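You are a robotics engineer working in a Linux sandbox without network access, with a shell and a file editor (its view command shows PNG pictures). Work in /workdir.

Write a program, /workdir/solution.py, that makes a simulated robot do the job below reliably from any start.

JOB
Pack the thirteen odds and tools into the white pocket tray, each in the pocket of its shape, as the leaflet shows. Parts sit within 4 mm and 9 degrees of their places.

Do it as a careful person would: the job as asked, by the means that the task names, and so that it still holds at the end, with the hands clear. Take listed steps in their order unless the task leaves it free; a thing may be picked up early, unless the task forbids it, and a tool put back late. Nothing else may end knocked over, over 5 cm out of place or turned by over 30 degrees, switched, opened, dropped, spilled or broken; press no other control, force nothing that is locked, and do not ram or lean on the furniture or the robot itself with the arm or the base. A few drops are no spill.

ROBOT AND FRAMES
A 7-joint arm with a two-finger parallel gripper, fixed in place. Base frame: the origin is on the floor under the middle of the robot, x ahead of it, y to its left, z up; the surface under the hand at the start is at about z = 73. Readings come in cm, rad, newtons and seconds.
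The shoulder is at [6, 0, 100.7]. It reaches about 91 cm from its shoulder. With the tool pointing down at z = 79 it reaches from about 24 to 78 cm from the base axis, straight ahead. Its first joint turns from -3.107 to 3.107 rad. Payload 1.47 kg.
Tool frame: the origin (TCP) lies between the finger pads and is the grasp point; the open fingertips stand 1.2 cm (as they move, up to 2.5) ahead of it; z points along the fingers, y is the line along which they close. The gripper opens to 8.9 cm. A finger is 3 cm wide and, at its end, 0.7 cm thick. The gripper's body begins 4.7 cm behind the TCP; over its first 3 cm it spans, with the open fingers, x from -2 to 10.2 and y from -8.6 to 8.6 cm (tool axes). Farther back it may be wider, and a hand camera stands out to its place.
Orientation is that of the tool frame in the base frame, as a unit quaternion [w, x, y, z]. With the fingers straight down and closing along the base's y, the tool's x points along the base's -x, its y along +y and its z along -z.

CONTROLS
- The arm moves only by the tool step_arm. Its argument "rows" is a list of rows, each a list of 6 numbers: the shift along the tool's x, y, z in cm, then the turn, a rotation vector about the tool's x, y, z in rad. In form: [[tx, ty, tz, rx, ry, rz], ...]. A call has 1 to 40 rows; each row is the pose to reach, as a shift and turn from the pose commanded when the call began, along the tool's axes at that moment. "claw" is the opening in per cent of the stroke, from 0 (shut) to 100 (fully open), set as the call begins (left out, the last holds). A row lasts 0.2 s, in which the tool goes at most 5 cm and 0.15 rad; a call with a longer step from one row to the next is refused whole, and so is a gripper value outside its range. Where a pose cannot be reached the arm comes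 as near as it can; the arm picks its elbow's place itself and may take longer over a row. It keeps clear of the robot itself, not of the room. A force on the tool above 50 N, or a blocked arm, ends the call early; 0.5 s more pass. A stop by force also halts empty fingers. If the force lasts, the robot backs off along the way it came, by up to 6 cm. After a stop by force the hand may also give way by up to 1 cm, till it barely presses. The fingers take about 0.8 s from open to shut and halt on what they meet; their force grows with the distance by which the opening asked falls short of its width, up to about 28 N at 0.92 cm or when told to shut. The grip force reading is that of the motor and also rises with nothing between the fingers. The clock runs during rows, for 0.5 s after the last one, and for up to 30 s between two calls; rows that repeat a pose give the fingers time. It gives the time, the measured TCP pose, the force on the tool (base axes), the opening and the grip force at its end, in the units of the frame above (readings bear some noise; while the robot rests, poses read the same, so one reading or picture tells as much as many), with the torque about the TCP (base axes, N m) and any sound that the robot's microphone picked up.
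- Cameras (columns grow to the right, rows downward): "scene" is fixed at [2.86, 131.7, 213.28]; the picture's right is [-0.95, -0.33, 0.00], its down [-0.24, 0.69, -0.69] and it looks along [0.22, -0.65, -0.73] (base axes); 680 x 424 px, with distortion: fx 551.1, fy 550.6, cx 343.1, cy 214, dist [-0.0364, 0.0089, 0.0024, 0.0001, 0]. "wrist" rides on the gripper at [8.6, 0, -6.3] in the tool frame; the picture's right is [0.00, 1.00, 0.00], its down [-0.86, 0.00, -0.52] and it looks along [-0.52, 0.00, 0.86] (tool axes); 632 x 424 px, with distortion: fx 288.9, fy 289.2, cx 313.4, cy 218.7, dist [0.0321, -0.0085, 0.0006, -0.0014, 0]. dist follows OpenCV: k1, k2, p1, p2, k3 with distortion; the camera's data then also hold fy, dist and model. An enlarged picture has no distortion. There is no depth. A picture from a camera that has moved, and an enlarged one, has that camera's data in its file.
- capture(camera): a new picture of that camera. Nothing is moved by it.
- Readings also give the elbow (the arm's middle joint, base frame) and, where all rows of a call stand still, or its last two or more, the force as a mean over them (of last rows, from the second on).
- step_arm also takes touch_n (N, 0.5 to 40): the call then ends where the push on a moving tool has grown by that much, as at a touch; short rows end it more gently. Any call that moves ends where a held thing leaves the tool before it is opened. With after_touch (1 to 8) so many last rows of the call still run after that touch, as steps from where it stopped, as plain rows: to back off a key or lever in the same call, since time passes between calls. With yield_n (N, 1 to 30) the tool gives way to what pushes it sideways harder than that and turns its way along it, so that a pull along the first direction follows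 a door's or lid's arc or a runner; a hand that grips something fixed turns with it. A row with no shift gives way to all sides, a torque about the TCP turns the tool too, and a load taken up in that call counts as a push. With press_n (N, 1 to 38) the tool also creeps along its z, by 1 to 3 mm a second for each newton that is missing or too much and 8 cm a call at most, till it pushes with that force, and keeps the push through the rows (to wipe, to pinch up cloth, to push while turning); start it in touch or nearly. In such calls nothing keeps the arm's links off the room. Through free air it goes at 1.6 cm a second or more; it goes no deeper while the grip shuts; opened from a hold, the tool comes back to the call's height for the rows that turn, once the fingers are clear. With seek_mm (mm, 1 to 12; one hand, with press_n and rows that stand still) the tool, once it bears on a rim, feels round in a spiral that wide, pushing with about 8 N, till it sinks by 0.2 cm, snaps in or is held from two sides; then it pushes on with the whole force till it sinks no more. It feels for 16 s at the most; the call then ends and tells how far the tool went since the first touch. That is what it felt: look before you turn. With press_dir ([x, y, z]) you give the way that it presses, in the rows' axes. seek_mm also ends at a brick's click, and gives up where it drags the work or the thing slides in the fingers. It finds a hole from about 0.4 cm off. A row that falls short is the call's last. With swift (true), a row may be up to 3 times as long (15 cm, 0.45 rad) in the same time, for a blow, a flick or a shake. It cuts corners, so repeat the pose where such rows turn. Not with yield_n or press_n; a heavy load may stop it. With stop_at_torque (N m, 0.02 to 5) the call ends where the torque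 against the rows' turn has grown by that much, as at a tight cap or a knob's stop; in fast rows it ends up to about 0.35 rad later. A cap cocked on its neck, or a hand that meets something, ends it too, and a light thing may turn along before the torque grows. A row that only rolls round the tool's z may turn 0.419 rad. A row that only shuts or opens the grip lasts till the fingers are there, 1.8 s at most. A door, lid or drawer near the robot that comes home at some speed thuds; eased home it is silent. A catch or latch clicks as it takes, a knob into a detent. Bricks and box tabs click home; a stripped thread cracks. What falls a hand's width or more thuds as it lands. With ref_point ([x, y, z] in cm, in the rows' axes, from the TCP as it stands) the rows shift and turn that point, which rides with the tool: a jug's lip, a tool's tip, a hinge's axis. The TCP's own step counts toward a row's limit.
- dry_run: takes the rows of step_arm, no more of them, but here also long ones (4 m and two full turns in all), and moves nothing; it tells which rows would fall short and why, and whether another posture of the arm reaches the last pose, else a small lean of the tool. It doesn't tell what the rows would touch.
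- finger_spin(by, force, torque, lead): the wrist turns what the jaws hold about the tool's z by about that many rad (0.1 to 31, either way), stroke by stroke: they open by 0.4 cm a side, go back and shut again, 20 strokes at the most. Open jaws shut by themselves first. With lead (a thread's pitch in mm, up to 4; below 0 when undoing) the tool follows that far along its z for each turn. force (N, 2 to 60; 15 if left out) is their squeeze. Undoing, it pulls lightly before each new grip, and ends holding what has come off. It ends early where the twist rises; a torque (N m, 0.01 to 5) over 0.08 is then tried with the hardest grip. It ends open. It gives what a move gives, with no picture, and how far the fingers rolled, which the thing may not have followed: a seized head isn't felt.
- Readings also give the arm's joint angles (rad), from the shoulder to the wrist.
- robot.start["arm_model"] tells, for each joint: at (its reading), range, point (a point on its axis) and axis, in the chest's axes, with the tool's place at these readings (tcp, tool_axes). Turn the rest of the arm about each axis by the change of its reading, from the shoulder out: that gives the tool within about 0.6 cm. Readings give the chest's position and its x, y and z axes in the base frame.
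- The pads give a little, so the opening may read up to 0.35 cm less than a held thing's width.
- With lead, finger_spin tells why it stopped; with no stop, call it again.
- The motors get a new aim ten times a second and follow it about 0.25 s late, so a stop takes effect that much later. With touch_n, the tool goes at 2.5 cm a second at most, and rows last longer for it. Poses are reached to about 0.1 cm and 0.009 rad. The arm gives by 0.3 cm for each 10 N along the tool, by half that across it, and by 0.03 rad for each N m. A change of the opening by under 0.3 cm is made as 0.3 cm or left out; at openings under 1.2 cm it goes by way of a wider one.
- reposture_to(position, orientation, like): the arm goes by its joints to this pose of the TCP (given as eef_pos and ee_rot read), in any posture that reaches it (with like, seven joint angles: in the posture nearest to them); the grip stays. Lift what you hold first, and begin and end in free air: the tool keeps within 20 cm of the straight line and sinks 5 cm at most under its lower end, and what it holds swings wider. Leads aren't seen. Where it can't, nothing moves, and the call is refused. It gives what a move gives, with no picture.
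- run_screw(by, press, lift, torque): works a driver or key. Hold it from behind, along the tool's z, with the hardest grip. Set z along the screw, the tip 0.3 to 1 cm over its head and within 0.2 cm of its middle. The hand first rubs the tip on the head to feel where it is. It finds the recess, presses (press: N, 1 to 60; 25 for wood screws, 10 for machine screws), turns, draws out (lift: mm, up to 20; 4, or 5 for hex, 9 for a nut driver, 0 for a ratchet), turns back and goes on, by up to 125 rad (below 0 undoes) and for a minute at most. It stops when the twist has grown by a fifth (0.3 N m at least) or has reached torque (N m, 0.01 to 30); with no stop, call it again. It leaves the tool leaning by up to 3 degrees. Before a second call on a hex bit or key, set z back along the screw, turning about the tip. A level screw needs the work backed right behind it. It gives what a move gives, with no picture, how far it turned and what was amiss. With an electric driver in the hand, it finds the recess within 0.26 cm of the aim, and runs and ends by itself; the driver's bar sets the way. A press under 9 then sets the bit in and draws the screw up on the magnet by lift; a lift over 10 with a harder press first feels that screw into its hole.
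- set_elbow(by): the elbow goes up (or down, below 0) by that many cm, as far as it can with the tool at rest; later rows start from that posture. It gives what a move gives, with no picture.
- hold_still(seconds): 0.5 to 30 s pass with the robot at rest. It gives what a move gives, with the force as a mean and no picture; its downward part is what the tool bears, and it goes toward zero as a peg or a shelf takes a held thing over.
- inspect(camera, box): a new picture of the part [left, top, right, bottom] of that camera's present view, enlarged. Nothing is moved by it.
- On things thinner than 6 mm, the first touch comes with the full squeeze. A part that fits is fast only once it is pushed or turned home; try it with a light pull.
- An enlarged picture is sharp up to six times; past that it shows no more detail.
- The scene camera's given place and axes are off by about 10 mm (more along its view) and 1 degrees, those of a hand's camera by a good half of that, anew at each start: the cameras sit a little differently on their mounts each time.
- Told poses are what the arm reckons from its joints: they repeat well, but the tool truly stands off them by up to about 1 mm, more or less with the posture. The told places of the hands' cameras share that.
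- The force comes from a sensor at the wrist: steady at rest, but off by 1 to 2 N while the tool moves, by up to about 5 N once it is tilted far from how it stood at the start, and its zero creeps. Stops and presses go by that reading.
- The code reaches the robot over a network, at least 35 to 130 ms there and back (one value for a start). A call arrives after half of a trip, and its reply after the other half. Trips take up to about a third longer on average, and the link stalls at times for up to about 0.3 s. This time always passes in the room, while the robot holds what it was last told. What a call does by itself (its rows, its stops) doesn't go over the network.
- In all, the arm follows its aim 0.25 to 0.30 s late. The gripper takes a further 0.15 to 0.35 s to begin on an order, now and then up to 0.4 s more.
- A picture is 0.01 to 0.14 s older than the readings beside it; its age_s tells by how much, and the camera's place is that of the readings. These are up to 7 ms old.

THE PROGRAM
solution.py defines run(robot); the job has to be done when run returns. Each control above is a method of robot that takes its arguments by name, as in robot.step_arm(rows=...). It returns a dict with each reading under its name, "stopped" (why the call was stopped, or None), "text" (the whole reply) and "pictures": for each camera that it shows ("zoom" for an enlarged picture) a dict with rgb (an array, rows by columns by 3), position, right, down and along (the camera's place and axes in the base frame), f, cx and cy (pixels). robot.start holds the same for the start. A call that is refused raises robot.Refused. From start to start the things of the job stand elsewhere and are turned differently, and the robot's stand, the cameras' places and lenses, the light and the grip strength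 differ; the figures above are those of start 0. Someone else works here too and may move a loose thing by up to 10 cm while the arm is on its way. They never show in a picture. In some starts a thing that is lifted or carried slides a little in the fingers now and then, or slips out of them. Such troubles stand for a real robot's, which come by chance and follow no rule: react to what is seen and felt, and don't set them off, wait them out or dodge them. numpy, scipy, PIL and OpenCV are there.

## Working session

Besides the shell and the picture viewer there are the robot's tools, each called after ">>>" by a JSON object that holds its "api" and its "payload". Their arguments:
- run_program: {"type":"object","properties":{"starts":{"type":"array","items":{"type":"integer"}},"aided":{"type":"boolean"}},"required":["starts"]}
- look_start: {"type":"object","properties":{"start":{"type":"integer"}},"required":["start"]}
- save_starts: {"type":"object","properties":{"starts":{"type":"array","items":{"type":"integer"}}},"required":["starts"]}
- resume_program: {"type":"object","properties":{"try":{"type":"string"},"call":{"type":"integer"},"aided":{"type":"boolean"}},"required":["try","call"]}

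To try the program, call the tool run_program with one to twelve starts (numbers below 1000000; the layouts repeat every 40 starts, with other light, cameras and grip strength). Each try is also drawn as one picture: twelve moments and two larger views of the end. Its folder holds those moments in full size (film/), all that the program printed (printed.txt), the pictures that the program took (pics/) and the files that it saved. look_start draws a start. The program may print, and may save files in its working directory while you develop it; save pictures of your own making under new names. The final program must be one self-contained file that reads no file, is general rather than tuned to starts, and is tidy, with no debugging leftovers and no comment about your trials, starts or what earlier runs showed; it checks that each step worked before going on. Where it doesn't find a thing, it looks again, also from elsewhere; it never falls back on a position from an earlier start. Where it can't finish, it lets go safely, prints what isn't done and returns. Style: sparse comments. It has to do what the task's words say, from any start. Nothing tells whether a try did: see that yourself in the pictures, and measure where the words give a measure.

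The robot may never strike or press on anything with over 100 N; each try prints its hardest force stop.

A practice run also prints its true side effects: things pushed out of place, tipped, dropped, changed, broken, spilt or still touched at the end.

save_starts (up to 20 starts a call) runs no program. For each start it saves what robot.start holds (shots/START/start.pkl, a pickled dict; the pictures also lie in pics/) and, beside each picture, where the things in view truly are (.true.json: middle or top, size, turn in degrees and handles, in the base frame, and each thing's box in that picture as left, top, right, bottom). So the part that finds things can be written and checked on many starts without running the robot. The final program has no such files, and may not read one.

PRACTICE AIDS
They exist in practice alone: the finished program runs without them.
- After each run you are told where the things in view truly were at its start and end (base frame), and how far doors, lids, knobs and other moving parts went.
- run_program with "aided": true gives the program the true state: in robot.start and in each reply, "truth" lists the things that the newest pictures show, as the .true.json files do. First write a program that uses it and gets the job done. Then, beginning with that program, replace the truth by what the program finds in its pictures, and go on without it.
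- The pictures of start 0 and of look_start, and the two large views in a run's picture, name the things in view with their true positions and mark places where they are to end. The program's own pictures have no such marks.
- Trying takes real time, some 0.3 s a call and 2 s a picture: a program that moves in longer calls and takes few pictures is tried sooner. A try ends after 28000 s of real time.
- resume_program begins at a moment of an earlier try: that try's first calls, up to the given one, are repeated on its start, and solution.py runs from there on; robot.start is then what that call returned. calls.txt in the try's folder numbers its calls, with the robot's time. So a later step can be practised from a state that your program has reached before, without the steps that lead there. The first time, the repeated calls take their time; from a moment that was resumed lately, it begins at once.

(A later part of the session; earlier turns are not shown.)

```bash
cd /workdir && cat src/c_vision.py src/c_wtable.py src/c_zfind.py
```

```text
# ---------------------------------------------------------------- pictures

class View:
    """One picture and its camera. fix is the camera's true pose in the frame that the robot reports."""

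    def __init__(self, picture, fix=None):
        self.rgb = np.ascontiguousarray(picture["rgb"][..., :3])
        self.smooth = cv2.GaussianBlur(self.rgb.astype(np.float32), (0, 0), 0.7)
        self.size = np.array(self.rgb.shape[1::-1])
        self.f = float(picture["f"])
        self.focal = np.array([self.f, picture.get("fy", self.f)])
        self.centre = np.array([picture["cx"], picture["cy"]])
        self.dist = np.array(picture.get("dist", np.zeros(5)), float)
        self.told = frame(picture["right"], picture["down"], picture["along"], picture["position"])
        self.pose = self.told if fix is None else self.told @ fix
        self.blind = np.zeros(self.rgb.shape[:2], np.uint8)
        self.known = np.zeros_like(self.blind)
        self.odds_cache = {}

    @property
    def eye(self):
        return self.pose[:3, 3]

    def project(self, points):
        local = (np.asarray(points) - self.eye) @ self.pose[:3, :3]
        depth = np.maximum(local[..., 2], 0.5)
        x, y = np.clip(local[..., 0] / depth, -9, 9), np.clip(local[..., 1] / depth, -9, 9)
        if self.dist.any():
            k1, k2, p1, p2, k3 = self.dist
            r = np.minimum(x * x + y * y, 2.5)
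            gain = 1 + r * (k1 + r * (k2 + r * k3))
            x, y = (x * gain + 2 * p1 * x * y + p2 * (r + 2 * x * x), y * gain + p1 * (r + 2 * y * y) + 2 * p2 * x * y)
        return np.stack([x, y], -1) * self.focal + self.centre

    def on_level(self, pixels, z):
        """Where these pixels' rays meet the level z."""
        flat = (np.array(pixels, float).reshape(-1, 1, 2) - self.centre) / self.focal
        flat = cv2.undistortPoints(flat, np.eye(3), self.dist).reshape(-1, 2)
        rays = np.column_stack([flat, np.ones(len(flat))]) @ self.pose[:3, :3].T
        return self.eye + rays * ((z - self.eye[2]) / np.minimum(rays[:, 2], -0.05))[:, None]

    def pick(self, image, uv):
        col = np.clip(uv[..., 0] + 0.5, 0, self.size[0] - 1).astype(int)
        row = np.clip(uv[..., 1] + 0.5, 0, self.size[1] - 1).astype(int)
        return image[row, col]

    def sees(self, uv):
        return ((uv > 2) & (uv < self.size - 3)).all(-1) & (self.pick(self.blind, uv) == 0)

    def sample(self, uv, image=None):
        uv = uv.astype(np.float32)
        return cv2.remap(self.smooth if image is None else image, uv[..., 0], uv[..., 1], cv2.INTER_LINEAR,
                         borderMode=cv2.BORDER_REPLICATE)

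    def cover(self, mask, points):
        hull = cv2.convexHull(np.clip(self.project(points), -3000, 3000).astype(np.int32))
        cv2.fillConvexPoly(mask, hull, 1)

    def odds(self, colour, lit=0.5):
        """Per pixel, the log odds that it shows this material rather than just anything in the picture."""
        if not self.odds_cache:
            cells = colour_cell(self.smooth)
            common = np.bincount(cells[(self.blind | self.known) == 0], minlength=np.prod(CELLS)).astype(np.float32)
            common = blur_cells(common / max(common.sum(), 1))
            self.odds_cache.update(cells=cells, common=common + 0.05 / len(common))
        if (colour, lit) not in self.odds_cache:
            share = np.clip(lit, 0.04, 0.96)
            table = np.log(np.array([1 - share, share]) @ PALETTE[colour] / self.odds_cache["common"] + 1e-9)
            self.odds_cache[colour, lit] = np.clip(table, -3, 3).astype(np.float32)[self.odds_cache["cells"]]
        return self.odds_cache[colour, lit]


def hidden(eye, points, things, grow=0.1):
    """Which points lie behind one of these (shape, pose) pairs."""
    out = np.zeros(len(points), bool)
    rays = points - eye
    for shape, T in things:
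        to_middle = apply(T, shape.middle) - eye
        near = np.linalg.norm(np.cross(unit(rays), to_middle), axis=1) < shape.radius + grow
        if near.any():
            out[near] |= shape.cast(apply(inv(T), eye), rays[near] @ T[:3, :3], grow)[0] < 1
    return out


def find_edges(view, uv, normal, reach, colours=None):
    """Looks along each normal for an edge: between the given colours, or else from dark to bright."""
    s = np.arange(-np.ceil(reach) - 2, np.ceil(reach) + 2.1, 0.5)
    line = uv[:, None] + s[:, None] * normal[:, None]
    rgb = view.sample(line)
    step = rgb[:, 4:] - rgb[:, :-4]
    level = (rgb[:, 4:] + rgb[:, :-4]).mean(2) / 2
    size = np.maximum(step.min(2), 0) * 1.7 if colours is None else np.linalg.norm(step, axis=2)
    strength = size / np.sqrt(level + 30) * 11
    worth = np.log(np.minimum(strength, 70) + 1e-3) - 0.5 * (s[2:-2] / (0.7 * reach)) ** 2
    fits = np.zeros_like(size)
    if colours is None:
        bright = rgb.min(2)
        fits = -6 * np.maximum(0, 0.9 - bright[:, 4:] / (bright[:, len(s) // 2:].max(1, keepdims=True) + 1))
    else:
        for own, sign in ((0, -1), (1, 1)):
            for colour in set(colours[own]) - {-1}:
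                rows = colours[own] == colour
                inner, outer = (view.pick(view.odds(colour), line[rows, 2:-2] + k * sign * normal[rows, None])
                                for k in (2.0, -2.5))
                fits[rows] += 0.35 * np.minimum(inner, 1) + 0.25 * np.clip(inner - outer, -2, 3)
    worth += fits
    worth[:, 1:-1][(size[:, 1:-1] < size[:, 2:]) | (size[:, 1:-1] < size[:, :-2])] = -99
    k = worth[:, 1:-1].argmax(1) + 1
    i = np.arange(len(k))
    a, b, c = size[i, k - 1], size[i, k], size[i, k + 1]
    offset = s[k + 2] + 0.25 * np.clip((a - c) / np.minimum(a - 2 * b + c, -1e-6), -1, 1)
    found = uv + offset[:, None] * normal
    weight = np.clip((strength[i, k] - 7) / 18, 0, 1) * np.clip(1 + fits[i, k], 0, 1) * (worth[i, k] > -50)
    return found, weight * view.sees(found)


class Fit:
    """A pose, the share of its visible outline that the pictures bear out, and how many points of it show."""

    def __init__(self, T, support=0.0, seen=0):
        self.T, self.support, self.seen = T, support, seen
        self.rating = self.visible = 0.0


def match_outline(view, model, T, reach, things):
    """The model's visible outline points, each with its normal in the picture, the edge found there and its trust."""
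    local, across, colours = model.outline(apply(inv(T), view.eye), view.f, 420)
    points = apply(T, local)
    uv = view.project(points)
    keep = view.sees(uv)
    keep[keep] = ~hidden(view.eye, points[keep], things)
    if keep.sum() < 8:
        return None
    points, uv, across = points[keep], uv[keep], across[keep] @ T[:3, :3].T
    normal = unit(view.project(points + 0.02 * across) - uv)
    if colours is None:
        along = unit(view.project(points + 0.02 * np.cross(across, T[:3, 2])) - uv)
        normal = unit(normal - along * (normal * along).sum(1, keepdims=True))
    return local[keep], normal, *find_edges(view, uv, normal, reach, None if colours is None else colours[:, keep])


def fit_pose(views, model, prior, spread, reach, things=(), base=None):
    """Moves a model onto the edges in these pictures. spread: the shifts and turns to expect, in the frame base."""
    middle = apply(prior, model.middle)
    base = pose(middle) if base is None else base
    firm = np.diag(1 / np.array(spread, float) ** 2)
    scales = np.array([view.f / np.linalg.norm(middle - view.eye) for view in views])
    finest = np.maximum(1.6, 0.035 * scales)
    widest = np.maximum(reach * scales, finest)
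    count = 2 + int(np.log(widest / finest).max() / 0.4)
    x = np.zeros(6)

    def placed(x):
        return base @ pose(x[:3], x[3:]) @ inv(base) @ prior

    def misses(x):
        return np.concatenate([((views[k].project(apply(placed(x), local)) - found) * normal).sum(1)
                               for k, (local, normal, found, _) in matches.items()])

    for reaches in [*np.geomspace(widest, finest, count), finest]:
        matches = {k: match for k, view in enumerate(views)
                   if (match := match_outline(view, model, placed(x), reaches[k], things))}
        if not matches:
            return Fit(placed(x))
        source = np.concatenate([np.full(len(match[0]), k) for k, match in matches.items()])
        trust = np.concatenate([match[3] for match in matches.values()])
        miss = misses(x)
        slope = np.column_stack([(misses(x + d) - miss) / 1e-4 for d in np.eye(6) * 1e-4])
        noise = (np.maximum(0.5, 0.02 * scales[source]) * np.maximum(1, np.sqrt(np.bincount(source) / 60))[source])
        step = np.zeros(6)
        for _ in range(4):
            weight = trust / (1 + ((miss + slope @ step) / (0.35 * reaches[source])) ** 2) ** 2 / noise ** 2
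            step = -np.linalg.solve(slope.T @ (slope * weight[:, None]) + firm, slope.T @ (weight * miss) + firm @ x)
        x = x + step
    close = np.exp(-0.5 * (misses(x) / (0.55 * finest[source])) ** 2)
    return Fit(placed(x), float((np.minimum(1, 2 * trust) * close).mean()), len(source))


# ---------------------------------------------------------------- the table from above

PLAN_LOW = np.array([-25.0, -85.0])
PLAN = np.dstack(np.meshgrid(np.arange(PLAN_LOW[0], 110, 0.5), np.arange(PLAN_LOW[1], 95, 0.5)))


def plan_cell(points):
    """Where points lie on the plan, as columns and rows."""
    return np.clip(np.round((np.asarray(points)[..., :2] - PLAN_LOW) * 2), 0, np.array(PLAN.shape[1::-1]) - 1).astype(int)


def footprint(shape, T):
    return cv2.convexHull(plan_cell(apply(T, shape.points)).astype(np.int32))


def ground_plan(view, z):
    """The picture as seen from above on the level z, and where it is valid."""
    uv = view.project(np.dstack([PLAN, np.full(PLAN.shape[:2], z)]))
    return view.sample(uv), view.sees(uv) & (view.pick(view.known, uv) == 0)


def relief(view, z):
    rgb, valid = ground_plan(view, z)
    grey = np.log(rgb.min(2) + 25)
    return np.clip(grey - cv2.GaussianBlur(grey, (0, 0), 4), -0.25, 0.25) * valid, valid


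def match_pattern(detail, patches, ground, yaws, weight):
    """For each turn the best match of a drawing, given as (corners, brightness), with the plan; best first."""
    half = int(2 * max(np.linalg.norm(corners, axis=1).max() for corners, _ in patches)) + 6
    matches = []
    for yaw in yaws:
        pattern = np.full((2 * half + 1,) * 2, ground, np.float32)
        for corners, brightness in patches:
            corners = (corners @ pose(turn=(0, 0, yaw))[:2, :2].T * 2 + half) * 16
            cv2.fillPoly(pattern, [corners.round().astype(np.int32)], brightness, shift=4)
        pattern -= cv2.GaussianBlur(pattern, (0, 0), 4)
        score = cv2.filter2D(detail, -1, pattern, borderType=cv2.BORDER_CONSTANT) * weight
        cell = np.unravel_index(score.argmax(), score.shape)
        matches.append((score[cell], yaw, PLAN[cell]))
    return sorted(matches, key=lambda match: -match[0])


def find_tray(view, table, load=()):
    """Matches the pattern of pockets over all turns and fits the best few matches. load: the parts in it."""
    detail, _ = relief(view, table + TRAY_TOP)
    weight = 1 / (np.sqrt(cv2.GaussianBlur(detail ** 2, (0, 0), 16)) + 0.03)
    patches = [(corners, 0.55 if i else 1.0) for i, corners in enumerate(TRAY.rings)]
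    guesses = [pose((*at, table), (0, 0, yaw))
               for _, yaw, at in match_pattern(detail, patches, 0.35, np.arange(0, 2 * PI, PI / 45), weight)]
    return best_tray(fit_pose([view], TRAY, T, (2, 2, 1.5, 0.02, 0.02, 0.1), 0.9, [(part, T @ seat) for part, seat in load])
                     for T in guesses[:4 + len(load) // 3])


def best_tray(fits):
    return max(fits, key=lambda fit: fit.support * min(1.0, fit.seen / 200))


def find_leaflet(views, tray):
    """Finds the bright foot of the sheet beyond the tray; None if nothing is like it."""
    details, valid = zip(*(relief(view, tray[2, 3]) for view in views))
    detail = (sum(details) / np.maximum(sum(valid), 1)).astype(np.float32)
    outward = unit(tray[:2, 3] - SHOULDER[:2])
    offset = PLAN - tray[:2, 3]
    allowed = (offset @ outward > 10) & (np.linalg.norm(offset, axis=2) < 42)
    patches = [(rectangle(0.75, 0, 1.5, 42), 1.0), (rectangle(-1, 0, 2, 46), -0.6)]
    score, yaw, at = match_pattern(detail, patches, 0.0, heading(outward) + np.arange(-0.9, 0.9, 0.025), allowed)[0]
    trace('leaflet', round(score))
    return pose((*at, tray[2, 3]), (0, 0, yaw)) if score > 25 else None


def find_clutter(views, tray):
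    """The cells of the plan that don't look like the bare table round the tray."""
    local = np.abs((PLAN - tray[:2, 3]) @ tray[:2, :2])
    around = (local < (27, 23)).all(2) & (local > (17, 13)).any(2)
    odd = seen = 0
    for view in views:
        rgb, valid = ground_plan(view, tray[2, 3])
        cells = colour_cell(rgb)
        if (valid & around).sum() > 1000:
            share = np.bincount(cells[valid & around], minlength=np.prod(CELLS)) / (valid & around).sum()
            odd, seen = odd + valid * (blur_cells(share)[cells] < 0.002), seen + valid
    return cv2.morphologyEx(np.uint8(odd > 0.45 * seen), cv2.MORPH_OPEN, np.ones((3, 3), np.uint8))


def calibrate(sightings, tray):
    """From views of the tray, each with its fit: the camera's true pose on its mount, the tray, and what is left."""
    corners = np.column_stack([TRAY.rings[0], np.full(4, TRAY_TOP)])

    def misses(x):
        expected = apply(tray @ pose(x[6:9], (0, 0, x[9])), corners)
        found = [apply(view.told @ pose(x[:3], x[3:6]) @ inv(view.pose) @ T, corners) for view, T in sightings]
        return np.r_[(found - expected).ravel(), x[:6] * (0.02, 0.02, 0.02, 2, 2, 2)]

    best = least_squares(misses, np.zeros(10), loss="soft_l1", f_scale=0.1)
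    x = best.x
    return pose(x[:3], x[3:6]), tray @ pose(x[6:9], (0, 0, x[9])), np.abs(best.fun[:-6]).reshape(-1, 12).max(1)


# ---------------------------------------------------------------- finding parts

PER_CM = 3.0
LYING = (1, 1, 0.06, 0.01, 0.01, 0.3)
ASKEW = (0.6, 0.6, 0.6, 0.25, 0.25, 0.25)
SEATED = (0.1, 0.1, 0.05, 0.005, 0.005, 0.03)
UPRIGHT = ((0, 0, 0),)


@functools.lru_cache(None)
def top_layers(part, tumble):
    """The part from above: for each material its colour, its height and a fine mask."""
    T = part.resting(tumble, np.zeros(3))
    half = int((part.radius + 1.2) * PER_CM)
    steps = np.arange(-3 * half - 1, 3 * half + 2) / (3 * PER_CM)
    spots = np.dstack([*np.meshgrid(steps, steps), np.zeros((len(steps),) * 2)]).reshape(-1, 3)
    t, solid = part.cast(apply(inv(T), 200 * UP), (spots - 200 * UP) @ T[:3, :3])
    colour = np.where(np.isfinite(t), part.colours[solid], -1)
    return [(c, np.median(200 * (1 - t[colour == c])), np.float32(colour == c).reshape(len(steps), -1))
            for c in set(colour) - {-1} if (colour == c).sum() > 20]


@functools.lru_cache(None)
def top_patterns(part, tumble, yaw):
    layers = top_layers(part, tumble)
    total = sum(mask.sum() ** 0.3 for _, _, mask in layers)
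    patterns = []
    for _, _, mask in layers:
        size = len(mask)
        turned = cv2.warpAffine(mask, cv2.getRotationMatrix2D((size // 2,) * 2, -np.degrees(yaw), 1), (size, size))
        small = cv2.resize(turned, (size // 3,) * 2, interpolation=cv2.INTER_AREA)
        around = np.maximum(cv2.GaussianBlur(small, (0, 0), 0.6 * PER_CM) - small, 0)
        patterns.append((small / small.sum() - 0.5 * around / around.sum()) * mask.sum() ** 0.3 / total)
    return patterns


def sightings(view, part, level, tumble, centre, radius, mask, count):
    """Poses where the picture, seen from above, is most like the part's top."""
    low, high = centre[:2] - radius - part.radius - 1, centre[:2] + radius + part.radius + 1
    x, y = np.meshgrid(*(np.arange(a, b, 1 / PER_CM) for a, b in zip(low, high)))
    maps = []
    for colour, height, _ in top_layers(part, tumble):
        uv = view.project(np.dstack([x, y, np.full_like(x, level + height)]))
        maps.append(view.sample(uv, view.odds(colour, 1)) * (view.sees(uv) & (view.pick(mask, uv) == 0)))
    turns = 1 if any(tumble) else part.turns
    yaws = np.arange(0, 2 * PI / turns - 0.01, PI / (20 if part.radius > 5 else 12)) if turns else [0.0]
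    scores = np.array([sum(cv2.filter2D(odds, -1, pattern) for odds, pattern in zip(maps, top_patterns(part, tumble, yaw)))
                       for yaw in yaws])
    best = scores.max(0) * (np.hypot(x - centre[0], y - centre[1]) < radius)
    peaks = np.argwhere((best == maximum_filter(best, 7)) & (best > 0.3))
    peaks = sorted(map(tuple, peaks), key=lambda p: -best[p])[:count]
    return [pose((x[p], y[p], level), (0, 0, yaws[scores[:, p[0], p[1]].argmax()])) @ part.resting(tumble, np.zeros(3))
            for p in peaks]


def colour_votes(view, part, T, shifts, mask, floor=0.0):
    """For each shift in the picture and each point of the part's near side: the odds of its colour there."""
    points, normals, colour = part.surface
    facing = (unit(apply(inv(T), view.eye) - points) * normals).sum(1)
    keep = (facing > 0.15) & (apply(T, points)[:, 2] > floor)
    kinds = 2 * colour[keep] + (normals[keep] @ T[2, :3] > 0.55)
    uv = view.project(apply(T, points[keep])) + shifts[:, None]
    seen = view.sees(uv) & (view.pick(mask, uv) == 0)
    votes = np.zeros(seen.shape, np.float32)
    for kind in set(kinds):
        votes[:, kinds == kind] = view.pick(view.odds(kind // 2, kind % 2), uv[:, kinds == kind])
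    return votes * seen, seen, facing[keep], colour[keep]


def slide(view, part, T, mask):
    """Shifts a pose a little to where its colours agree best."""
    middle = apply(T, part.middle)
    shifts = (np.argwhere(np.ones((5, 5))) - 2) * 0.22 * view.f / np.linalg.norm(middle - view.eye)
    votes, _, facing, _ = colour_votes(view, part, T, shifts, mask)
    score = votes @ facing / facing.sum() - 0.02 * np.abs(np.argwhere(np.ones((5, 5))) - 2).sum(1)
    moved = view.on_level([view.project(middle) + shifts[score.argmax()]], middle[2])[0]
    return score.max(), shifted(T, moved - middle)


def judge(view, part, fit, mask, floor=0.0):
    """Rates a fit by its outline and its colours above the level floor, from 0 to 1."""
    votes, seen, facing, colour = colour_votes(view, part, fit.T, np.zeros((1, 2)), mask, floor)
    weight = facing * seen[0]
    agree = np.clip(votes[0] / 2 + 0.75, 0, 1)
    each = [(agree @ (weight * (colour == c)) + 1) / (weight[colour == c].sum() + 2) for c in set(colour)]
    fit.visible = weight.sum() / max(facing.sum(), 1)
    fit.rating = fit.support * np.sqrt(agree @ weight / max(weight.sum(), 1) * min(each, default=0))
    fit.rating *= 1 if fit.T[2, 2] > 0.7 else 0.9
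    return fit


def settle(part, T):
    """The same pose, with a rod rolled so that its z points up."""
    if part.kind != "rod":
        return T
    side = unit(np.cross(UP, T[:3, 0]))
    level = frame(T[:3, 0], side, np.cross(T[:3, 0], side), apply(T, part.middle))
    return level @ pose(-part.middle)


def read_marks(view, part, T):
    """Turns the pose about the part's axis to where its marks stand out most."""
    def contrast(P):
        mark, beside = (view.sample(view.project(apply(P, points))[None]) for points in part.marks)
        return np.linalg.norm(beside - mark, axis=2).mean() if part.turns else (beside - mark).mean()

    yaws = [0, PI] if part.turns else np.linspace(-PI, PI, 60, endpoint=False) / part.repeats
    return max((T @ pose(turn=(0, 0, yaw)) for yaw in yaws), key=contrast)


def masked(view, things, before=None):
    """The pixels that these things cover; with before, only the parts that are nearer than that point."""
    mask = np.zeros_like(view.blind)
    for shape, T in things:
        if before is None or (isinstance(shape, Part) and
                              np.linalg.norm(apply(T, shape.middle) - view.eye) < np.linalg.norm(before - view.eye)):
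            view.cover(mask, apply(T, shape.points))
    return mask


def search(view, part, level, centre, radius, things, tumbles=UPRIGHT, spread=LYING):
    """Fits of the part lying on this level within radius of centre, best first."""
    mask = masked(view, things)
    guesses = [slide(view, part, T, mask) for tumble in tumbles
               for T in sightings(view, part, level, tumble, centre, radius, mask, 8)]
    guesses.sort(key=lambda guess: -guess[0])
    fits = [judge(view, part, fit_pose([view], part, T, spread, 0.4, things), mask)
            for score, T in guesses[:3 + len(tumbles)] if score > -0.3]
    return sorted((fit for fit in fits if fit.visible > 0.55), key=lambda fit: -fit.rating)
```

```bash
cd /workdir && cat src/d_arm.py src/e_plan.py
```

```text
# ---------------------------------------------------------------- the arm

STROKE = 8.9
CAMERA_PITCH = 0.544


def tip_depth(opening):
    """How far the fingertips stand ahead of the TCP."""
    return np.sqrt(5.5 ** 2 - ((opening - 1.8) / 2) ** 2) - 2.97


def finger_hulls(opening):
    """Convex pieces of both fingers in the tool frame, a little oversize."""
    tip, gap = tip_depth(opening), opening / 2
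    plate = box(-1.65, 1.65, gap - 0.12, gap + 0.85, tip - 1.6, tip + 0.12)
    shank = box(-1.7, 1.7, gap - 0.12, gap + 1.25, tip - 5.0, tip - 1.0)
    knuckle = np.vstack([box(-1.9, 1.9, gap + 0.3, gap + 2.0, tip - 5.5, tip - 3.5),
                         box(-1.9, 1.9, gap + 0.3, gap + 4.6, tip - 7.0, tip - 5.2)])
    return [piece * (1, side, 1) for piece in (plate, shank, knuckle) for side in (1, -1)]


def pad_frame(tool, opening):
    """The frame in the middle of the pads: y the way they close, z upward."""
    level = unit(np.cross(tool[:3, 1], UP))
    return frame(level, tool[:3, 1], np.cross(level, tool[:3, 1]), apply(tool, (0, 0, tip_depth(opening) - 0.8)))


def to_polar(T):
    """A tool pose as bearing, radius and height about the first joint, its lean, and its twist (0: camera outward)."""
    offset = T[:3, 3] - SHOULDER
    bearing = heading(offset)
    local = pose(turn=(0, 0, -bearing)) @ T
    axis = np.cross(-UP, local[:3, 2])
    lean = unit(axis) * np.arctan2(np.linalg.norm(axis), -local[2, 2])
    twist = heading((pose(turn=-lean) @ local)[:3, 0])
    return np.array([bearing, np.hypot(*offset[:2]), T[2, 3], lean[0], lean[1], twist])


def from_polar(polar):
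    bearing, radius, z, lean_x, lean_y, twist = polar
    return (pose((*SHOULDER[:2], z), (0, 0, bearing)) @ pose((radius, 0, 0), (lean_x, lean_y, 0))
            @ pose(turn=(0, 0, twist)) @ pose(turn=(PI, 0, 0)))


def between(a, b, step, turn):
    """Poses after a up to b, both polar, so that the wrist never passes its stop."""
    length = np.linalg.norm([(b[0] - a[0]) * max(a[1], b[1]), b[1] - a[1], b[2] - a[2]])
    angle = np.hypot(abs(b[0] - a[0] + b[5] - a[5]) + 0.3 * abs(b[0] - a[0]), np.linalg.norm(b[3:5] - a[3:5]))
    count = int(max(1, np.ceil(length / step), np.ceil(angle / turn)))
    return [from_polar(a + (b - a) * (i + 1) / count) for i in range(count)]


def straight(A, B, step, turn=0.1):
    change = turn_of(inv(A) @ B)
    shift = B[:3, 3] - A[:3, 3]
    count = int(max(1, np.ceil(np.linalg.norm(shift) / step), np.ceil(np.linalg.norm(change) / turn)))
    return [shifted(A @ pose(turn=change * t), shift * t) for t in (np.arange(count) + 1) / count]


class Arm:
    """The robot's calls in terms of poses. aim is the commanded pose of the tool, tool the measured one."""

    def __init__(self, robot):
        self.robot = robot
        self.offset, self.fix = np.zeros(3), np.eye(4)
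        self.slipped_at = None
        self.note(robot.start)
        self.aim = self.tool
        self.mount = inv(self.tool) @ View(robot.start["pictures"]["wrist"]).told

    def note(self, reply):
        w, x, y, z = reply["ee_rot"]
        self.reading = pose(reply["eef_pos"], Rotation.from_quat([x, y, z, w]).as_rotvec())
        self.tool = shifted(self.reading, self.offset)
        self.opening = float(np.clip(reply["opening"], 0, STROKE))
        self.joints, self.stopped = reply["joint angles"], reply.get("stopped") or ""
        if "left the tool" in self.stopped:
            self.slipped_at = self.tool

    def polar(self):
        polar = to_polar(self.aim)
        if abs(polar[5]) > 2.4 and abs(self.joints[6]) > 2:
            polar[5] = wrap(polar[5] + self.joints[6]) - self.joints[6]
        return polar

    def path(self, corners, step=3.5):
        """The poses from here through these polar corners."""
        corners = [self.polar()] + list(corners)
        return [T for a, b in zip(corners, corners[1:]) for T in between(a, b, step, 0.13)]

    def rows(self, poses):
        steps = [inv(self.aim) @ T for T in poses]
        return [[float(v) for v in (*step[:3, 3], *turn_of(step))] for step in steps]

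    def follow(self, poses, opening=None, settle=2, **options):
        """Runs through these poses; False if the arm stopped or fell short."""
        poses = list(poses) + [poses[-1]] * settle
        if opening is not None:
            options["claw"] = float(np.clip(100 * opening / STROKE, 0, 100))
        for i in range(0, len(poses), 40):
            batch = poses[i:i + 40]
            self.note(self.robot.step_arm(rows=self.rows(batch), **options))
            options.pop("claw", None)
            miss = inv(batch[-1]) @ self.tool
            if self.stopped or np.linalg.norm(miss[:3, 3]) > 0.4 or np.linalg.norm(turn_of(miss)) > 0.04:
                trace('short', self.stopped[:60], miss[:3, 3].round(2), turn_of(miss).round(2)) if 'touch_n' not in options else 0
                self.aim = self.tool
                return False
            self.aim = batch[-1]
        return True

    def line(self, T, step=2.0, **options):
        return self.follow(straight(self.aim, T, step), **options)

    def rise(self, by):
        return self.line(shifted(self.aim, by * UP), step=1.2)

    def grip(self, opening):
        self.follow([self.aim], opening)

    def can_follow(self, poses):
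        rows = np.array(self.rows(poses[i] for i in np.unique(np.linspace(0, len(poses) - 1, 40).round().astype(int))))
        for before, turn in zip(rows[:, 3:], rows[1:, 3:]):
            turn += 2 * PI * unit(turn) * np.round((before - turn) @ unit(turn) / (2 * PI))
        try:
            reply = self.robot.dry_run(rows=rows.tolist())
        except self.robot.Refused:
            return False
        trace('dry', reply["would fall short"][-150:]) if "would fall short" in reply else 0
        return "would fall short" not in reply

    def reposture(self, polar):
        """Goes by the joints to this pose, with the elbow up and the wrist unflipped."""
        T = from_polar(polar)
        x, y, z, w = Rotation.from_matrix(T[:3, :3]).as_quat().tolist()
        try:
            self.note(self.robot.reposture_to(position=(T[:3, 3] - self.offset).tolist(), orientation=[w, x, y, z],
                                              like=[float(polar[0]), -0.2, 0, 1.9, 0, 1.45, -float(polar[5])]))
        except self.robot.Refused:
            trace('reposture refused')
            return False
        self.aim = self.tool
        trace('repostured', np.round(self.joints, 2), self.stopped)
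        return not self.stopped

    def raise_elbow(self):
        try:
            self.note(self.robot.set_elbow(by=20))
        except self.robot.Refused:
            pass

    def view(self, picture):
        view = View(picture, self.fix)
        view.tool, view.reading = view.told @ inv(self.mount), self.reading
        for piece in finger_hulls(self.opening):
            view.cover(view.blind, apply(view.tool, piece))
        return view

    def look(self, box=None):
        """Takes a picture; its camera data also give the tool's pose more truly than the readings do."""
        if box is None:
            view = self.view(self.robot.capture(camera="wrist")["pictures"]["wrist"])
            self.offset = (view.tool - self.reading)[:3, 3]
            self.aim = self.tool = view.tool
            return view
        return self.view(self.robot.inspect(camera="wrist", box=[int(v) for v in box])["pictures"]["zoom"])


# ---------------------------------------------------------------- where things are, and how to take them

TILTS = (0, 0.25, 0.5, 0.78, 1.03, -0.25, -0.54, -0.79)
SKEWS = ((0, 0), (0, 0.22), (0, -0.22), (0.35, 0), (-0.35, 0), (0.7, 0), (-0.7, 0))
PAD_GAP = 0.2


@functools.lru_cache(None)
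def hand_points(opening):
    """Points on the outside of the fingers, and with a margin those of the gripper, its camera and the wrist."""
    tip = tip_depth(opening)
    profile = ((0, 0), (0, 0.7), (1.3, 0), (1.3, 1.05), (2.5, 1.05), (3.6, 1.1), (4.4, 1.9), (5.3, 3.9), (6, 4.9), (7.5, 4.9))
    points = [(x, side * (opening / 2 + out), tip - back)
              for back, out in profile for x in (-1.5, -0.5, 0.5, 1.5) for side in (1, -1)]
    points += itertools.product((-2.7, 2.7), (-4.5, -2.2, 0, 2.2, 4.5), (-4.5, -6.5))
    points += itertools.product((4.5, 6.2, 8, 9.5, 11), (-1.8, 0, 1.8), (-5.2, -9))
    return np.vstack([points] + [ring(5.2, z, 14) for z in (-9, -11.5, -14, -17, -20, -23)])


def strain(tool):
    """The reach that is left at this pose, how far the last joint is turned, and where the joint before it can be."""
    flange = tool[:3, 3] - 24.7 * tool[:3, 2]
    back = SHOULDER - flange
    local = back @ tool[:3, :3]
    span = np.hypot(np.hypot(*local[:2]) - 7.6, local[2])
    elbow = (0.55 * back + UP * np.sqrt(max(0, 32.4 ** 2 - span ** 2 / 4))) @ tool[:3, :3]
    return 64.9 - span, abs(heading(-elbow)), flange + np.outer((7.6, -7.6), tool[:3, :2] @ unit(elbow[:2]))


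def posture_cost(tool):
    spare, twist, _ = strain(tool)
    spare = min(spare, strain(shifted(tool, 8 * UP))[0])
    camera = np.hypot(*(apply(tool, (10, 0, -7)) - SHOULDER)[:2])
    if spare < 0.6 or twist > 2.9:
        return np.inf
    return 0.5 * max(0, 4 - spare) + 3 * max(0, twist - 2.4) + 0.4 * max(0, 18 - camera)


def closing_axes(part, up):
    """Level directions in the part's frame across which it can be gripped, each with its width."""
    size = part.body[:, 1] - part.body[:, 0]
    if part.kind == "block":
        axes = [(np.eye(3)[k], size[k]) for k in range(part.turns == 1, 3) if abs(up[k]) < 0.45]
    elif part.kind == "drum" and abs(up[2]) > 0.7:
        axes = [(axis, size[1]) for axis in ring(1, 0, 24)[:12]]
    else:
        axes = [(unit(np.cross(UP if part.kind == "drum" else (1, 0, 0), up)), size[1])]
    return [(sign * axis, width) for axis, width in axes for sign in (1, -1)]


def seat_fingers(part, axes, width, floors):
    """Where the fingers cover most of the part while their tips stay above both floors.

    axes: the tool's, in the part's frame. floors: up direction, least height, and the cost of going lower.
    Returns the tool's pose in the part's frame and what the hold costs.
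    """
    middle, size = part.body.mean(1), part.body[:, 1] - part.body[:, 0]
    size = size * {"block": np.abs(axes[:, 1]) < 0.5, "drum": UP, "rod": (1, 0, 0)}[part.kind]
    face = ((np.arange(60)[:, None] + 0.5) * (0.819173, 0.671044, 0.549700) % 1 - 0.5) * size @ axes[:, ::2]
    tips = np.dstack(np.meshgrid(np.arange(-2, 2.1, 0.25), np.arange(-2.5, 2.5, 0.08))).reshape(-1, 2)
    cover = (np.clip((1.5 - np.abs(face[:, 0] - tips[:, :1])) / 0.3, 0, 1)
             * np.clip((tips[:, 1:] - face[:, 1]) / 0.4, 0, 1) * (tips[:, 1:] - face[:, 1] < 3.3))
    share = cover.mean(1)
    off_centre = np.linalg.norm(cover @ face, axis=1) / (cover.sum(1) + 1e-9)
    cost = np.where(share > 0.13, 1 - np.sqrt(share), np.inf) + 0.1 * off_centre + 0.03 * np.abs(tips[:, 0])
    places = middle + tips @ axes[:, ::2].T
    for up, least, price in floors:
        lowest = places @ up - 1.5 * abs(axes[:, 0] @ up) - (width / 2 + 0.7) * abs(axes[:, 1] @ up)
        cost += price * np.maximum(0, least - lowest)
    best = cost.argmin()
    return frame(*axes.T, places[best] - axes[:, 2] * tip_depth(width)), 4 * cost[best]


class Item:
    """One part of the job. T is its pose, None while it is lost."""

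    def __init__(self, name, part, x, y, turn):
        self.name, self.part = name, part
        self.seat = pose((x, y, TRAY_TOP - part.depth), (0, 0, turn))
        self.T = self.last = None
        self.packed = self.marks_read = False
        self.false_leads, self.failed_picks = [], []

    def put(self, T):
        if self.T is None or np.linalg.norm((T - self.T)[:3, 3]) > 1:
            self.marks_read = False
        self.T = self.last = settle(self.part, T)

    def seats(self):
        count = self.part.repeats if self.marks_read else self.part.turns or 24
        return [self.seat @ pose(turn=(0, 0, 2 * PI * k / count)) for k in range(count)]


class Move:
    """A way to take a part and set it down. hand: the tool in the part's frame; target: in the tray's if home.

    skew: how far the hand comes in turned and leaning against the part's sides, where it can't come in square.
    """

    def __init__(self, hand, width, skew, target=None, home=False):
        self.hand, self.width, self.skew, self.target, self.home = hand, width, skew, target, home
        self.span = width / np.cos(skew[0]) + 3 * abs(np.tan(skew[0])) + 1.5 * abs(skew[1])
        self.opening = self.span + 1.0

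    def swung(self, T, share=1.0):
        """The part's pose once the closing fingers have turned it into line with them."""
        tool = T @ self.hand
        pivot = apply(tool, (0, 0, tip_depth(self.width)))
        turn = self.skew[0] * UP + self.skew[1] * np.cross(tool[:3, 1], UP)
        return pose(pivot + 0.6 * abs(self.skew[1]) * UP, turn * share) @ shifted(T, -pivot)

    def pick(self, T):
        return self.swung(T) @ self.hand


class Scene:
    def __init__(self):
        self.items = [Item(*step) for step in STEPS]
        self.tray = self.leaflet = None
        self.clutter = self.room = np.zeros(PLAN.shape[:2], np.uint8)

    @property
    def table(self):
        return self.tray[2, 3]

    def move_tray(self, T):
        for item in self.items:
            if item.packed:
                item.T = T @ inv(self.tray) @ item.T
        self.tray = T

    def load(self):
        return [(item.part, inv(self.tray) @ item.T) for item in self.items if item.packed]

    def target(self, move):
        return self.tray @ move.target if move.home else move.target

    def seat(self, item):
        return min((self.tray @ seat for seat in item.seats()), key=lambda T: angle_between(T, item.T))

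    def is_home(self, item):
        part, T, seat = item.part, item.T, self.seat(item)
        off = apply(T, part.middle) - apply(seat, part.middle)
        lift = off[2] + np.abs(T[2, :2]) @ part.high[:2]
        return np.hypot(*off[:2]) < 0.35 and lift < 0.65 * part.depth and angle_between(T, seat) < 0.2

    def map_table(self, views):
        """Notes the room among the parts, and what else lies about on the table."""
        self.clutter, self.room = find_clutter(views, self.tray), np.zeros(PLAN.shape[:2], np.uint8)
        outlines = [footprint(shape, T) for shape, T in self.things() + [(TRAY_BULK, self.tray)] if shape is not LEAFLET]
        cv2.fillConvexPoly(self.room, cv2.convexHull(np.vstack(outlines)), 1)
        for outline in outlines:
            cv2.fillConvexPoly(self.clutter, outline, 0)
            cv2.polylines(self.clutter, [outline], True, 0, 11)
        self.clutter = cv2.dilate(self.clutter, np.ones((5, 5), np.uint8))

    def things(self, but=None):
        things = [(item.part, item.T) for item in self.items if item.T is not None and item is not but]
        return things + ([] if self.leaflet is None else [(LEAFLET, self.leaflet)])

    def over_tray(self, point, margin=0.0):
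        return (np.abs(apply(inv(self.tray), point)[:2]) < np.array([15, 10.5]) + margin).all()

    def near_tray(self, item):
        """Whether the part may be resting on the tray."""
        return TRAY_BULK.distance(apply(inv(self.tray) @ item.T, item.part.points) * (1, 1, 0)).min() < 0.1

    def clearance(self, points, but=None):
        """The least distance, up to 3, from these points to anything; they may come near the table and the tray's top."""
        least = min(3.0, points[:, 2].min() + 0.8 - self.table)
        for shape, T in self.things(but) + [(TRAY_BULK, shifted(self.tray, -0.8 * UP))]:
            local = apply(inv(T), points)
            local = local[((local > shape.low - 3) & (local < shape.high + 3)).all(1)]
            if len(local):
                least = min(least, shape.distance(local).min() - 0.5 * (shape is LEAFLET))
        return least

    def room_cost(self, tool, opening, but=None):
        wrist = np.vstack([ring(5, -3, 8), -6 * UP])
        points = np.vstack([apply(tool, hand_points(round(opening, 1))), *(wrist + joint for joint in strain(tool)[2])])
        gap = self.clearance(points, but)
        return np.inf if gap < 0.2 else 3 * max(0, 0.9 - gap) + 1.5 * self.cluttered(points)

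    def cluttered(self, points):
        column, row = plan_cell(points[points[:, 2] < self.table + 7.7]).T
        return self.clutter[row, column].any()

    def free_spots(self, item):
        """Places near the arm where the part can be set down on the bare table."""
        radius = np.linalg.norm(PLAN - SHOULDER[:2], axis=2)
        taken = np.uint8((self.clutter > 0) | (self.room == 0))
        for shape, T in self.things(item) + [(TRAY_BULK, self.tray)]:
            cv2.fillConvexPoly(taken, footprint(shape, T), 1)
        free = cv2.distanceTransform(1 - taken, cv2.DIST_L2, 5) / 2
        worth = (np.minimum(free, item.part.radius + 6) - 0.03 * np.linalg.norm(PLAN - item.T[:2, 3], axis=2)
                 - 0.4 * np.maximum(0, np.abs(radius - 47) - 12) - 99 * (free < 3.5))
        spots = []
        for _ in range(5):
            spots.append(PLAN[np.unravel_index(worth.argmax(), worth.shape)])
            worth[np.linalg.norm(PLAN - spots[-1], axis=2) < 7] = -999
        return [np.r_[spot, self.table] for spot in spots]

    def moves_home(self, item, present):
        return self.moves(item, [(0.0, self.tray @ seat) for seat in item.seats()], True, present)

    def moves_aside(self, item, present):
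        """Moves to the table that leave the part better placed: upright if that can be, else nearer to it."""
        part, up = item.part, item.T[2, :3]
        spots, yaws = self.free_spots(item), np.arange(-5, 7) * PI / 6
        ahead = heading((self.tray @ item.seat)[:3, 0])
        yield from self.moves(item, [(0.4 * k + 0.6 * abs(yaw), part.resting((0, 0, ahead + yaw), spot))
                                     for k, spot in enumerate(spots) for yaw in yaws], False, present)
        if up[2] < 0.7 and part.turns != 1:
            sides = [unit(up * (1, 1, 0))] if up[2] > -0.7 else ring(1, 0, 4)
            yield from self.moves(item, [
                (0.4 * k + 2 * abs(yaw), part.resting(turn_of(
                    pose(turn=UP * (heading(spot - SHOULDER) + yaw)) @ inv(frame(-UP, np.cross(side, -UP), side, 0))), spot))
                for k, spot in enumerate(spots) for yaw in yaws[4:7] for side in sides], False, present)

    def moves(self, item, targets, home, present):
        """Ways from the part's present pose to one of the targets, given as (cost, pose); cheapest first."""
        part, T = item.part, item.T
        up = T[2, :3]
        floor = self.table + TRAY_TOP * self.over_tray(apply(T, part.middle), 1.5)
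        options, holds = [], {}
        for (axis, width), tilt in itertools.product(closing_axes(part, up), TILTS):
            down = unit(axis * (axis @ up) - up)
            z = down * np.cos(tilt) + np.cross(axis, down) * np.sin(tilt)
            axes = np.column_stack([np.cross(axis, z), axis, z])
            for extra, target in targets:
                end_up = target[2, :3]
                end_tilt = np.arctan2(axes[:, 0] @ end_up, -z @ end_up)
                if abs(axis @ end_up) > 0.05 or not -0.85 < end_tilt < 1.1:
                    continue
                key = (*axes.round(3).ravel(), *end_up.round(3))
                if key not in holds:
                    end_floor = self.table + TRAY_TOP * home + PAD_GAP - target[2, 3]
                    hand, cost = seat_fingers(part, axes, width, [(up, floor + 0.3 - T[2, 3], 50),
                                                                  (end_up, end_floor, 0.8 if home else 50)])
                    skews = SKEWS[:(1, 7, 3)[part.turns]]
                    holds[key] = hand, [(cost + np.abs(skew) @ (6, 24) + posture_cost(pick) + 0.2 * angle_between(present, pick)
                                         + 1.5 * sum(angle_between(failed, pick) < 0.2 for failed in item.failed_picks), skew)
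                                        for skew in skews for pick in [Move(hand, width, skew).pick(T)]]
                hand, picks = holds[key]
                if min(picks)[0] < 30:
                    place = target @ hand
                    cost = (extra + posture_cost(place) + 0.1 * width + 0.1 * angle_between(T @ hand, place)
                            + sum(abs(t) * (2.5 if t < 0 else 1.5) for t in (tilt, end_tilt)))
                    options += [(cost + more, Move(hand, width, skew, target, home)) for more, skew in picks
                                if cost + more < 30]
        options.sort(key=lambda option: option[0])
        ready, picks = [], {}
        for cost, move in options + [(np.inf, None)]:
            while ready and ready[0][0] <= cost:
                yield ready.pop(0)[1]
            if move is None:
                return
            key = id(move.hand), move.skew
            if key not in picks:
                picks[key] = self.pick_cost(item, move)
            more, move.opening = picks[key]
            if more < np.inf:
                more += self.room_cost(move.target @ move.hand, move.width + 1.0, item)
            if more < np.inf and (home or self.clearance(apply(move.target, part.surface[0]), item) > 0.7):
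                move.cost = cost + more
                move.target = inv(self.tray) @ move.target if home else move.target
                ready = sorted(ready + [(cost + more, move)], key=lambda option: option[0])

    def pick_cost(self, item, move):
        """What closing in on the part costs, and how wide to open for it."""
        if any(move.skew) and min(self.clearance(apply(move.swung(item.T, share), item.part.surface[0]), item)
                             for share in (0.5, 1)) < 0.4:
            return np.inf, STROKE
        plays = np.array([0.7] if move.skew[1] else [2.4, 1.6, 1.0])
        return min((self.room_cost(move.pick(item.T), opening) + 0.4 * k, opening)
                   for k, opening in enumerate(np.minimum(move.span + plays, STROKE)))
```

```bash
cd /workdir && cat dev/data.py dev/log_tail.py dev/run_tail.py dev/judge.py dev/ed.py; head -c 1500 src/b_colours.py
```

```text
import sys,pickle,glob,json; sys.path.insert(0,'/workdir/dev')
from lib import *
np.set_printoptions(suppress=True,linewidth=200,precision=3)
NAMES={'green screwdriver':SCREWDRIVER,'short red brush':BRUSH,'blue marker':MARKER,'porcelain fuse holder':FUSE_HOLDER,'orange timer':TIMER,'round black buzzer':BUZZER,'white phone charger':CHARGER,'yellow transformer':TRANSFORMER,'dark red scent bottle':BOTTLE,'teal block battery':BATTERY,'tall blue capacitor':CAPACITOR,'round silver motor':MOTOR}
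NAME={v:k.split()[-1] for k,v in NAMES.items()}
def tpose(t): return pose([*t['centre'][:2],t['foot_top_z'][0]],[0,0,np.radians(t['yaw'])])
def layout(s):
    out={}
    for f in glob.glob(f'/workdir/shots/{s%40}/pics/*.true.json'):
        for t in json.load(open(f))['things']: out[(t['name'],round(t['centre'][0]),round(t['centre'][1]))]=t
    return list(out.values())
S8=(0,1,2,6,7,8,16,23,30,33,36,39)
def views008(s):
    fix=pickle.load(open('/workdir/dev/fix008.pkl','rb'))[s]
    out=[]
    V=pickle.load(open(f'/workdir/runs/008_start{s}/views.pkl','rb'))[:8]
    for v in V:
        w=View(v,fix)
        for h in finger_hulls(v['open']): w.cover(w.blind,apply(v['tool'],h))
        out.append(w)
    tr={}
    for v in V:
        for t in v['truth']: tr[(t['name'],round(t['centre'][0]),round(t['centre'][1]))]=t
    return out,list(tr.values())
def zooms0():
    he=pickle.load(open('/workdir/dev/he0.pkl','rb'))
    return [(View(v,pose(he[:3],he[3:6])),v['truth']) for v in pickle.load(open('/workdir/dev/views0.pkl','rb')) if v['name'] in NAMES]
def draw(im,w,P,T,col=(255,0,255),k=1):
    uv=w.project(apply(T,P.outline(apply(inv(T),w.eye),w.f*k,300)[0]))
    for p in uv: cv2.circle(im,tuple((((p+.5)*k-.5)*16).astype(int)),10,col,-1,cv2.LINE_AA,4)
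S9=(0,1,2,5,6,7,15,16,19,21,29,32)
def log(run):
    L=pickle.load(open(f'/workdir/runs/{run}/log.pkl','rb'))
    fs=sorted([f for f in glob.glob(f'/workdir/runs/{run}/pics/*.png') if '/000_' not in f],key=lambda f:int(f.split('/')[-1].split('_')[0]))
    for e,f in zip([e for e in L if e['pic']],fs): e['file']=f
    return L
def picture(run,e):
    c,p=list(e['pic'].items())[0]
    return dict(p,rgb=cv2.imread(e['file'])[:,:,::-1])
def view_of(run,e,fix=None):
    a=Arm.__new__(Arm);a.mount=e['mount'];a.fix=e['fix'] if fix is None else fix
    a.reading=e['tool'];a.opening=e['opening']
    return a.view(picture(run,e))
def load(run,fix=None):
    L=log(run);tr={}
    for e in L:
        for t in e['out'].get('truth') or (): tr[(t['name'],round(t['centre'][0]),round(t['centre'][1]))]=t
    return [view_of(run,e,fix) for e in L if 'tool' in e],list(tr.values())
ITEM={s[0]:s[1] for s in STEPS}
def sheet(ims,cols=3,size=(420,420),out='/tmp/a.png'):
    ims=[cv2.resize(i,size,interpolation=cv2.INTER_CUBIC) if i.shape[1::-1]!=size else i for i in ims]
    while len(ims)%cols: ims.append(np.zeros_like(ims[0]))
    cv2.imwrite(out,np.vstack([np.hstack(ims[i:i+cols]) for i in range(0,len(ims),cols)])[:,:,::-1])
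def crop(w,P,Ts,size=420,label='',margin=1.35):
    uv=w.project(apply(Ts[0],P.points)); c=(uv.min(0)+uv.max(0))/2; h=max(20,(uv.max(0)-uv.min(0)).max()/2*margin); k=size/2/h
    M=np.array([[k,0,size/2-k*c[0]],[0,k,size/2-k*c[1]]])
    im=cv2.warpAffine(w.rgb,M,(size,size),flags=cv2.INTER_CUBIC)
    for T,col in zip(Ts,((255,0,255),(0,255,255),(0,255,0))):
        if col is None: continue
        uv=w.project(apply(T,P.outline(apply(inv(T),w.eye),w.f*k/3,300)[0])); uv=uv[w.sees(uv)]
        for p in uv: cv2.circle(im,tuple(((p*k+M[:,2])*16).astype(int)),14,col,-1,cv2.LINE_AA,4)
    cv2.putText(im,str(label),(4,16),0,0.55,(255,255,0),1,cv2.LINE_AA)
    return im
def matches(w,P,T,reach=0.06,size=500,around=None,things=(),label=''):
    """crop with model outline (magenta) and found edges (green trusted)"""
    uv=w.project(apply(T,P.points if around is None else around)); c=(uv.min(0)+uv.max(0))/2; h=(uv.max(0)-uv.min(0)).max()/2*1.12; k=size/2/h
    M=np.array([[k,0,size/2-k*c[0]],[0,k,size/2-k*c[1]]]); im=cv2.warpAffine(w.rgb,M,(size,size),flags=cv2.INTER_CUBIC)
    m=match_outline(w,P,T,max(1.6,reach*w.f/np.linalg.norm(T[:3,3]-w.eye)),things)
    if m:
        for p,q,t in zip(w.project(apply(T,m[0])),m[2],m[3]):
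            cv2.circle(im,tuple(((p*k+M[:,2])*16).astype(int)),10,(255,0,255),-1,cv2.LINE_AA,4)
            if t>0.3: cv2.circle(im,tuple(((q*k+M[:,2])*16).astype(int)),10,(0,255,255),-1,cv2.LINE_AA,4)
    cv2.putText(im,str(label),(4,16),0,0.55,(255,255,0),1,cv2.LINE_AA)
    return im


LOG = []
_look = Arm.look


class _Spy:
    def __init__(self, robot):
        self.r = robot; self.start = robot.start; self.Refused = robot.Refused; self.n = 0; self.truth = robot.start.get('truth')

    def __getattr__(self, name):
        def call(**kw):
            self.n += 1
            out = getattr(self.r, name)(**kw)
            self.truth = out.get('truth', self.truth)
            e = dict(n=self.n, call=name, kw={k: v for k, v in kw.items() if k != 'rows'}, rows=len(kw.get('rows', ())),
                     out={k: v for k, v in out.items() if k != 'pictures'},
                     pic={c: {k: v for k, v in p.items() if k != 'rgb'} for c, p in out.get('pictures', {}).items()})
            LOG.append(e)
            return out
        return call


def _dump():
    import pickle
    pickle.dump(LOG, open('log.pkl', 'wb'))


def _look2(self, box=None):
    v = _look(self, box)
    LOG[-1].update(tool=self.reading, aim=self.aim, opening=self.opening, fix=self.fix, mount=self.mount)
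    return v


Arm.look = _look2


_trace = []


def trace(*a):
    _trace.append(' '.join(str(x) for x in (_spy.n, *a)))
    if LOG:
        LOG[-1].setdefault('trace', []).append(a)


def _state(job):
    s = job.scene
    return dict(tray=s.tray, leaflet=s.leaflet, items={i.name: (i.T, i.packed) for i in s.items},
                held=job.held and (job.held.name, job.grip))


def _wrap(name):
    f = getattr(Job, name)

    def g(self, *a, **k):
        before = _state(self)
        e = LOG[-1] if LOG else {}
        out = f(self, *a, **k)
        if name == 'take':
            e = LOG[-1]
        e.setdefault('steps', []).append((name, [getattr(x, 'name', None) for x in a], before, _state(self)))
        return out
    setattr(Job, name, g)


for _n in ('sight_held', 'seated', 'refresh', 'take'):
    _wrap(_n)


def hooks(job):
    pass


#HOOKS
def run(robot):
    global _spy
    import time
    np.set_printoptions(suppress=True, linewidth=200, legacy='1.25')
    _spy = _Spy(robot)
    try:
        job = Job(_spy)
        hooks(job)
        job.run()
    finally:
        _dump()
        open('trace.txt', 'w').write('\n'.join(_trace) + '\n')
        print('cpu', round(time.process_time()), 'calls', _spy.n)
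"""verdict per run from the last truth seen + trace summary (aided runs)"""
import sys,os; sys.path.insert(0,'/workdir/dev')
from data import *
def verdict(things):
    tray=tpose([t for t in things if 'tray' in t['name']][0]);bad=[];worst=0
    for name,P,x,y,turn in STEPS:
        seat=tray@pose((x,y,TRAY_TOP-P.depth),(0,0,turn));mid=apply(seat,P.middle)
        ts=[t for t in things if NAMES.get(t['name']) is P]
        if not ts: bad.append(name+' unseen');continue
        t=min(ts,key=lambda t:np.linalg.norm(t['centre']-mid));d=np.linalg.norm(t['centre']-mid)
        n=P.repeats or P.turns;a=abs(np.degrees(wrap(np.radians(t['yaw'])-heading(seat[:3,0]),2*PI/n))) if n else 0
        worst=max(worst,d)
        if d>.35 or a>8 or t['tilt']>5: bad.append(f'{name} {d:.1f}cm {a:.0f}deg tilt {t["tilt"]}')
    return bad or f'ALL IN ({worst:.2f})'
for pat in sys.argv[1:]:
  for r in sorted(map(os.path.basename,glob.glob(f'/workdir/runs/{pat}*' if '_' not in pat else f'/workdir/runs/{pat}')),key=lambda r:(r[:3],int(r.split('start')[1].split('_')[0]))):
    tr=open(f'/workdir/runs/{r}/trace.txt').read().split('\n')
    order=[]
    for l in tr:
        w=l.split()
        if len(w)>2 and w[1]=='move':
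            nm=' '.join(w[2:4]) if w[2] in('fuse','first','second') else w[2]
            if not order or order[-1]!=nm: order.append(nm)
    cnt=lambda k:sum(k in l for l in tr)
    L=pickle.load(open(f'/workdir/runs/{r}/log.pkl','rb'));th=[t for e in [e for e in L if e['call']=='capture'][-2:] for t in e['out'].get('truth') or ()]
    print(r,verdict(th) if any('tray' in t['name'] for t in th) else '-','order ok' if order==[s[0] for s in STEPS] else order,{k.strip():cnt(k) for k in('slipped',' slid ','lowered','askew','no room',' dry ','tray lost','reposture','down False',' short ') if cnt(k)},open(f'/workdir/runs/{r}/printed.txt').read().strip()[-200:].replace('\n',' | '))
def sub(f,a,b,n=1):
    f='/workdir/src/'+f if '/' not in f else f
    s=open(f).read(); assert a in s,(f,a); open(f,'w').write(s.replace(a,b) if n==0 else s.replace(a,b,n))
def between(f,a,b,new):
    f='/workdir/src/'+f if '/' not in f else f
    s=open(f).read(); i=s.index(a); j=s.index(b,i) if b else len(s); open(f,'w').write(s[:i]+new+s[j:])


# ---------------------------------------------------------------- colours

# How each material looks on faces that point sideways, and on those that point up.
SWATCHES = {
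    "green": ("0e120e 0d1a0f 163a1c 2b4b2f 256230", "286b35 3c8b4a 4fa25d 63af6d 7bc27f"),
    "steel": ("414b41 404b4a 6d5a52 676d6a", "596156 8a8984 8b9098 d2d3d2"),
    "black": ("090a08 0d110e 0e1110 211f1c 222a23", "1c1d1d 232a24 33312f 425776 727473"),
    "red": ("5c1117 4f2a27 652325 a9242f", "dc2f40 df3947 d84851"),
    "white": ("3f463e 4b4d40 6c6f62 8e9595 a1a294", "e9e5d3 ece9e0 e8edee"),
    "blue": ("12254b 202f40 1b3d84 2a426f", "22438a 2c59b6 4168bc 556fb7"),
    "brick": ("3b1f1a 3e2523 472a23 52423c", "743e34 7c4a45 8e5347 a48379"),
    "orange": ("4b260d 55351e 6c3612 aa5b21", "c76c2a cf8049 dfa579"),
    "yellow": ("695a28 7e681a ae9432 c5a321", "d9b128 e9c73a f5d353"),
    "iron": ("1f201d 212727 262a24 383832", "424647 4c4946 525444 6a603a 7b7873"),
    "wine": ("3e1516 3a1b18 3b2721 53181d 423930", "752329 64312d 803a3e b58280"),
    "gold": ("532a14 573e1c 623627 5c4d24", "896f36 907f55 c2a65d f3f59e ededcb"),
    "teal": ("0d2422 0d2e2f 163c39 233b34", "143e3b 195456 356056 256a65 5e7564"),
    "copper": ("482912 433120 404233 895731", "7b4120 77583e bf7342 dc9f6d"),
    "navy": ("0e131e 141c2f 1a242e 222c2f 303e37", "202a4b 2c3351 404d51 474d63 7b7f86"),
    "can": ("3a463d 43514c 495747 525a52 73746f", "706f69 878d93 929290 dddfdd"),
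}
COLOURS = list(SWATCHES)
CELLS = (14, 30, 
```

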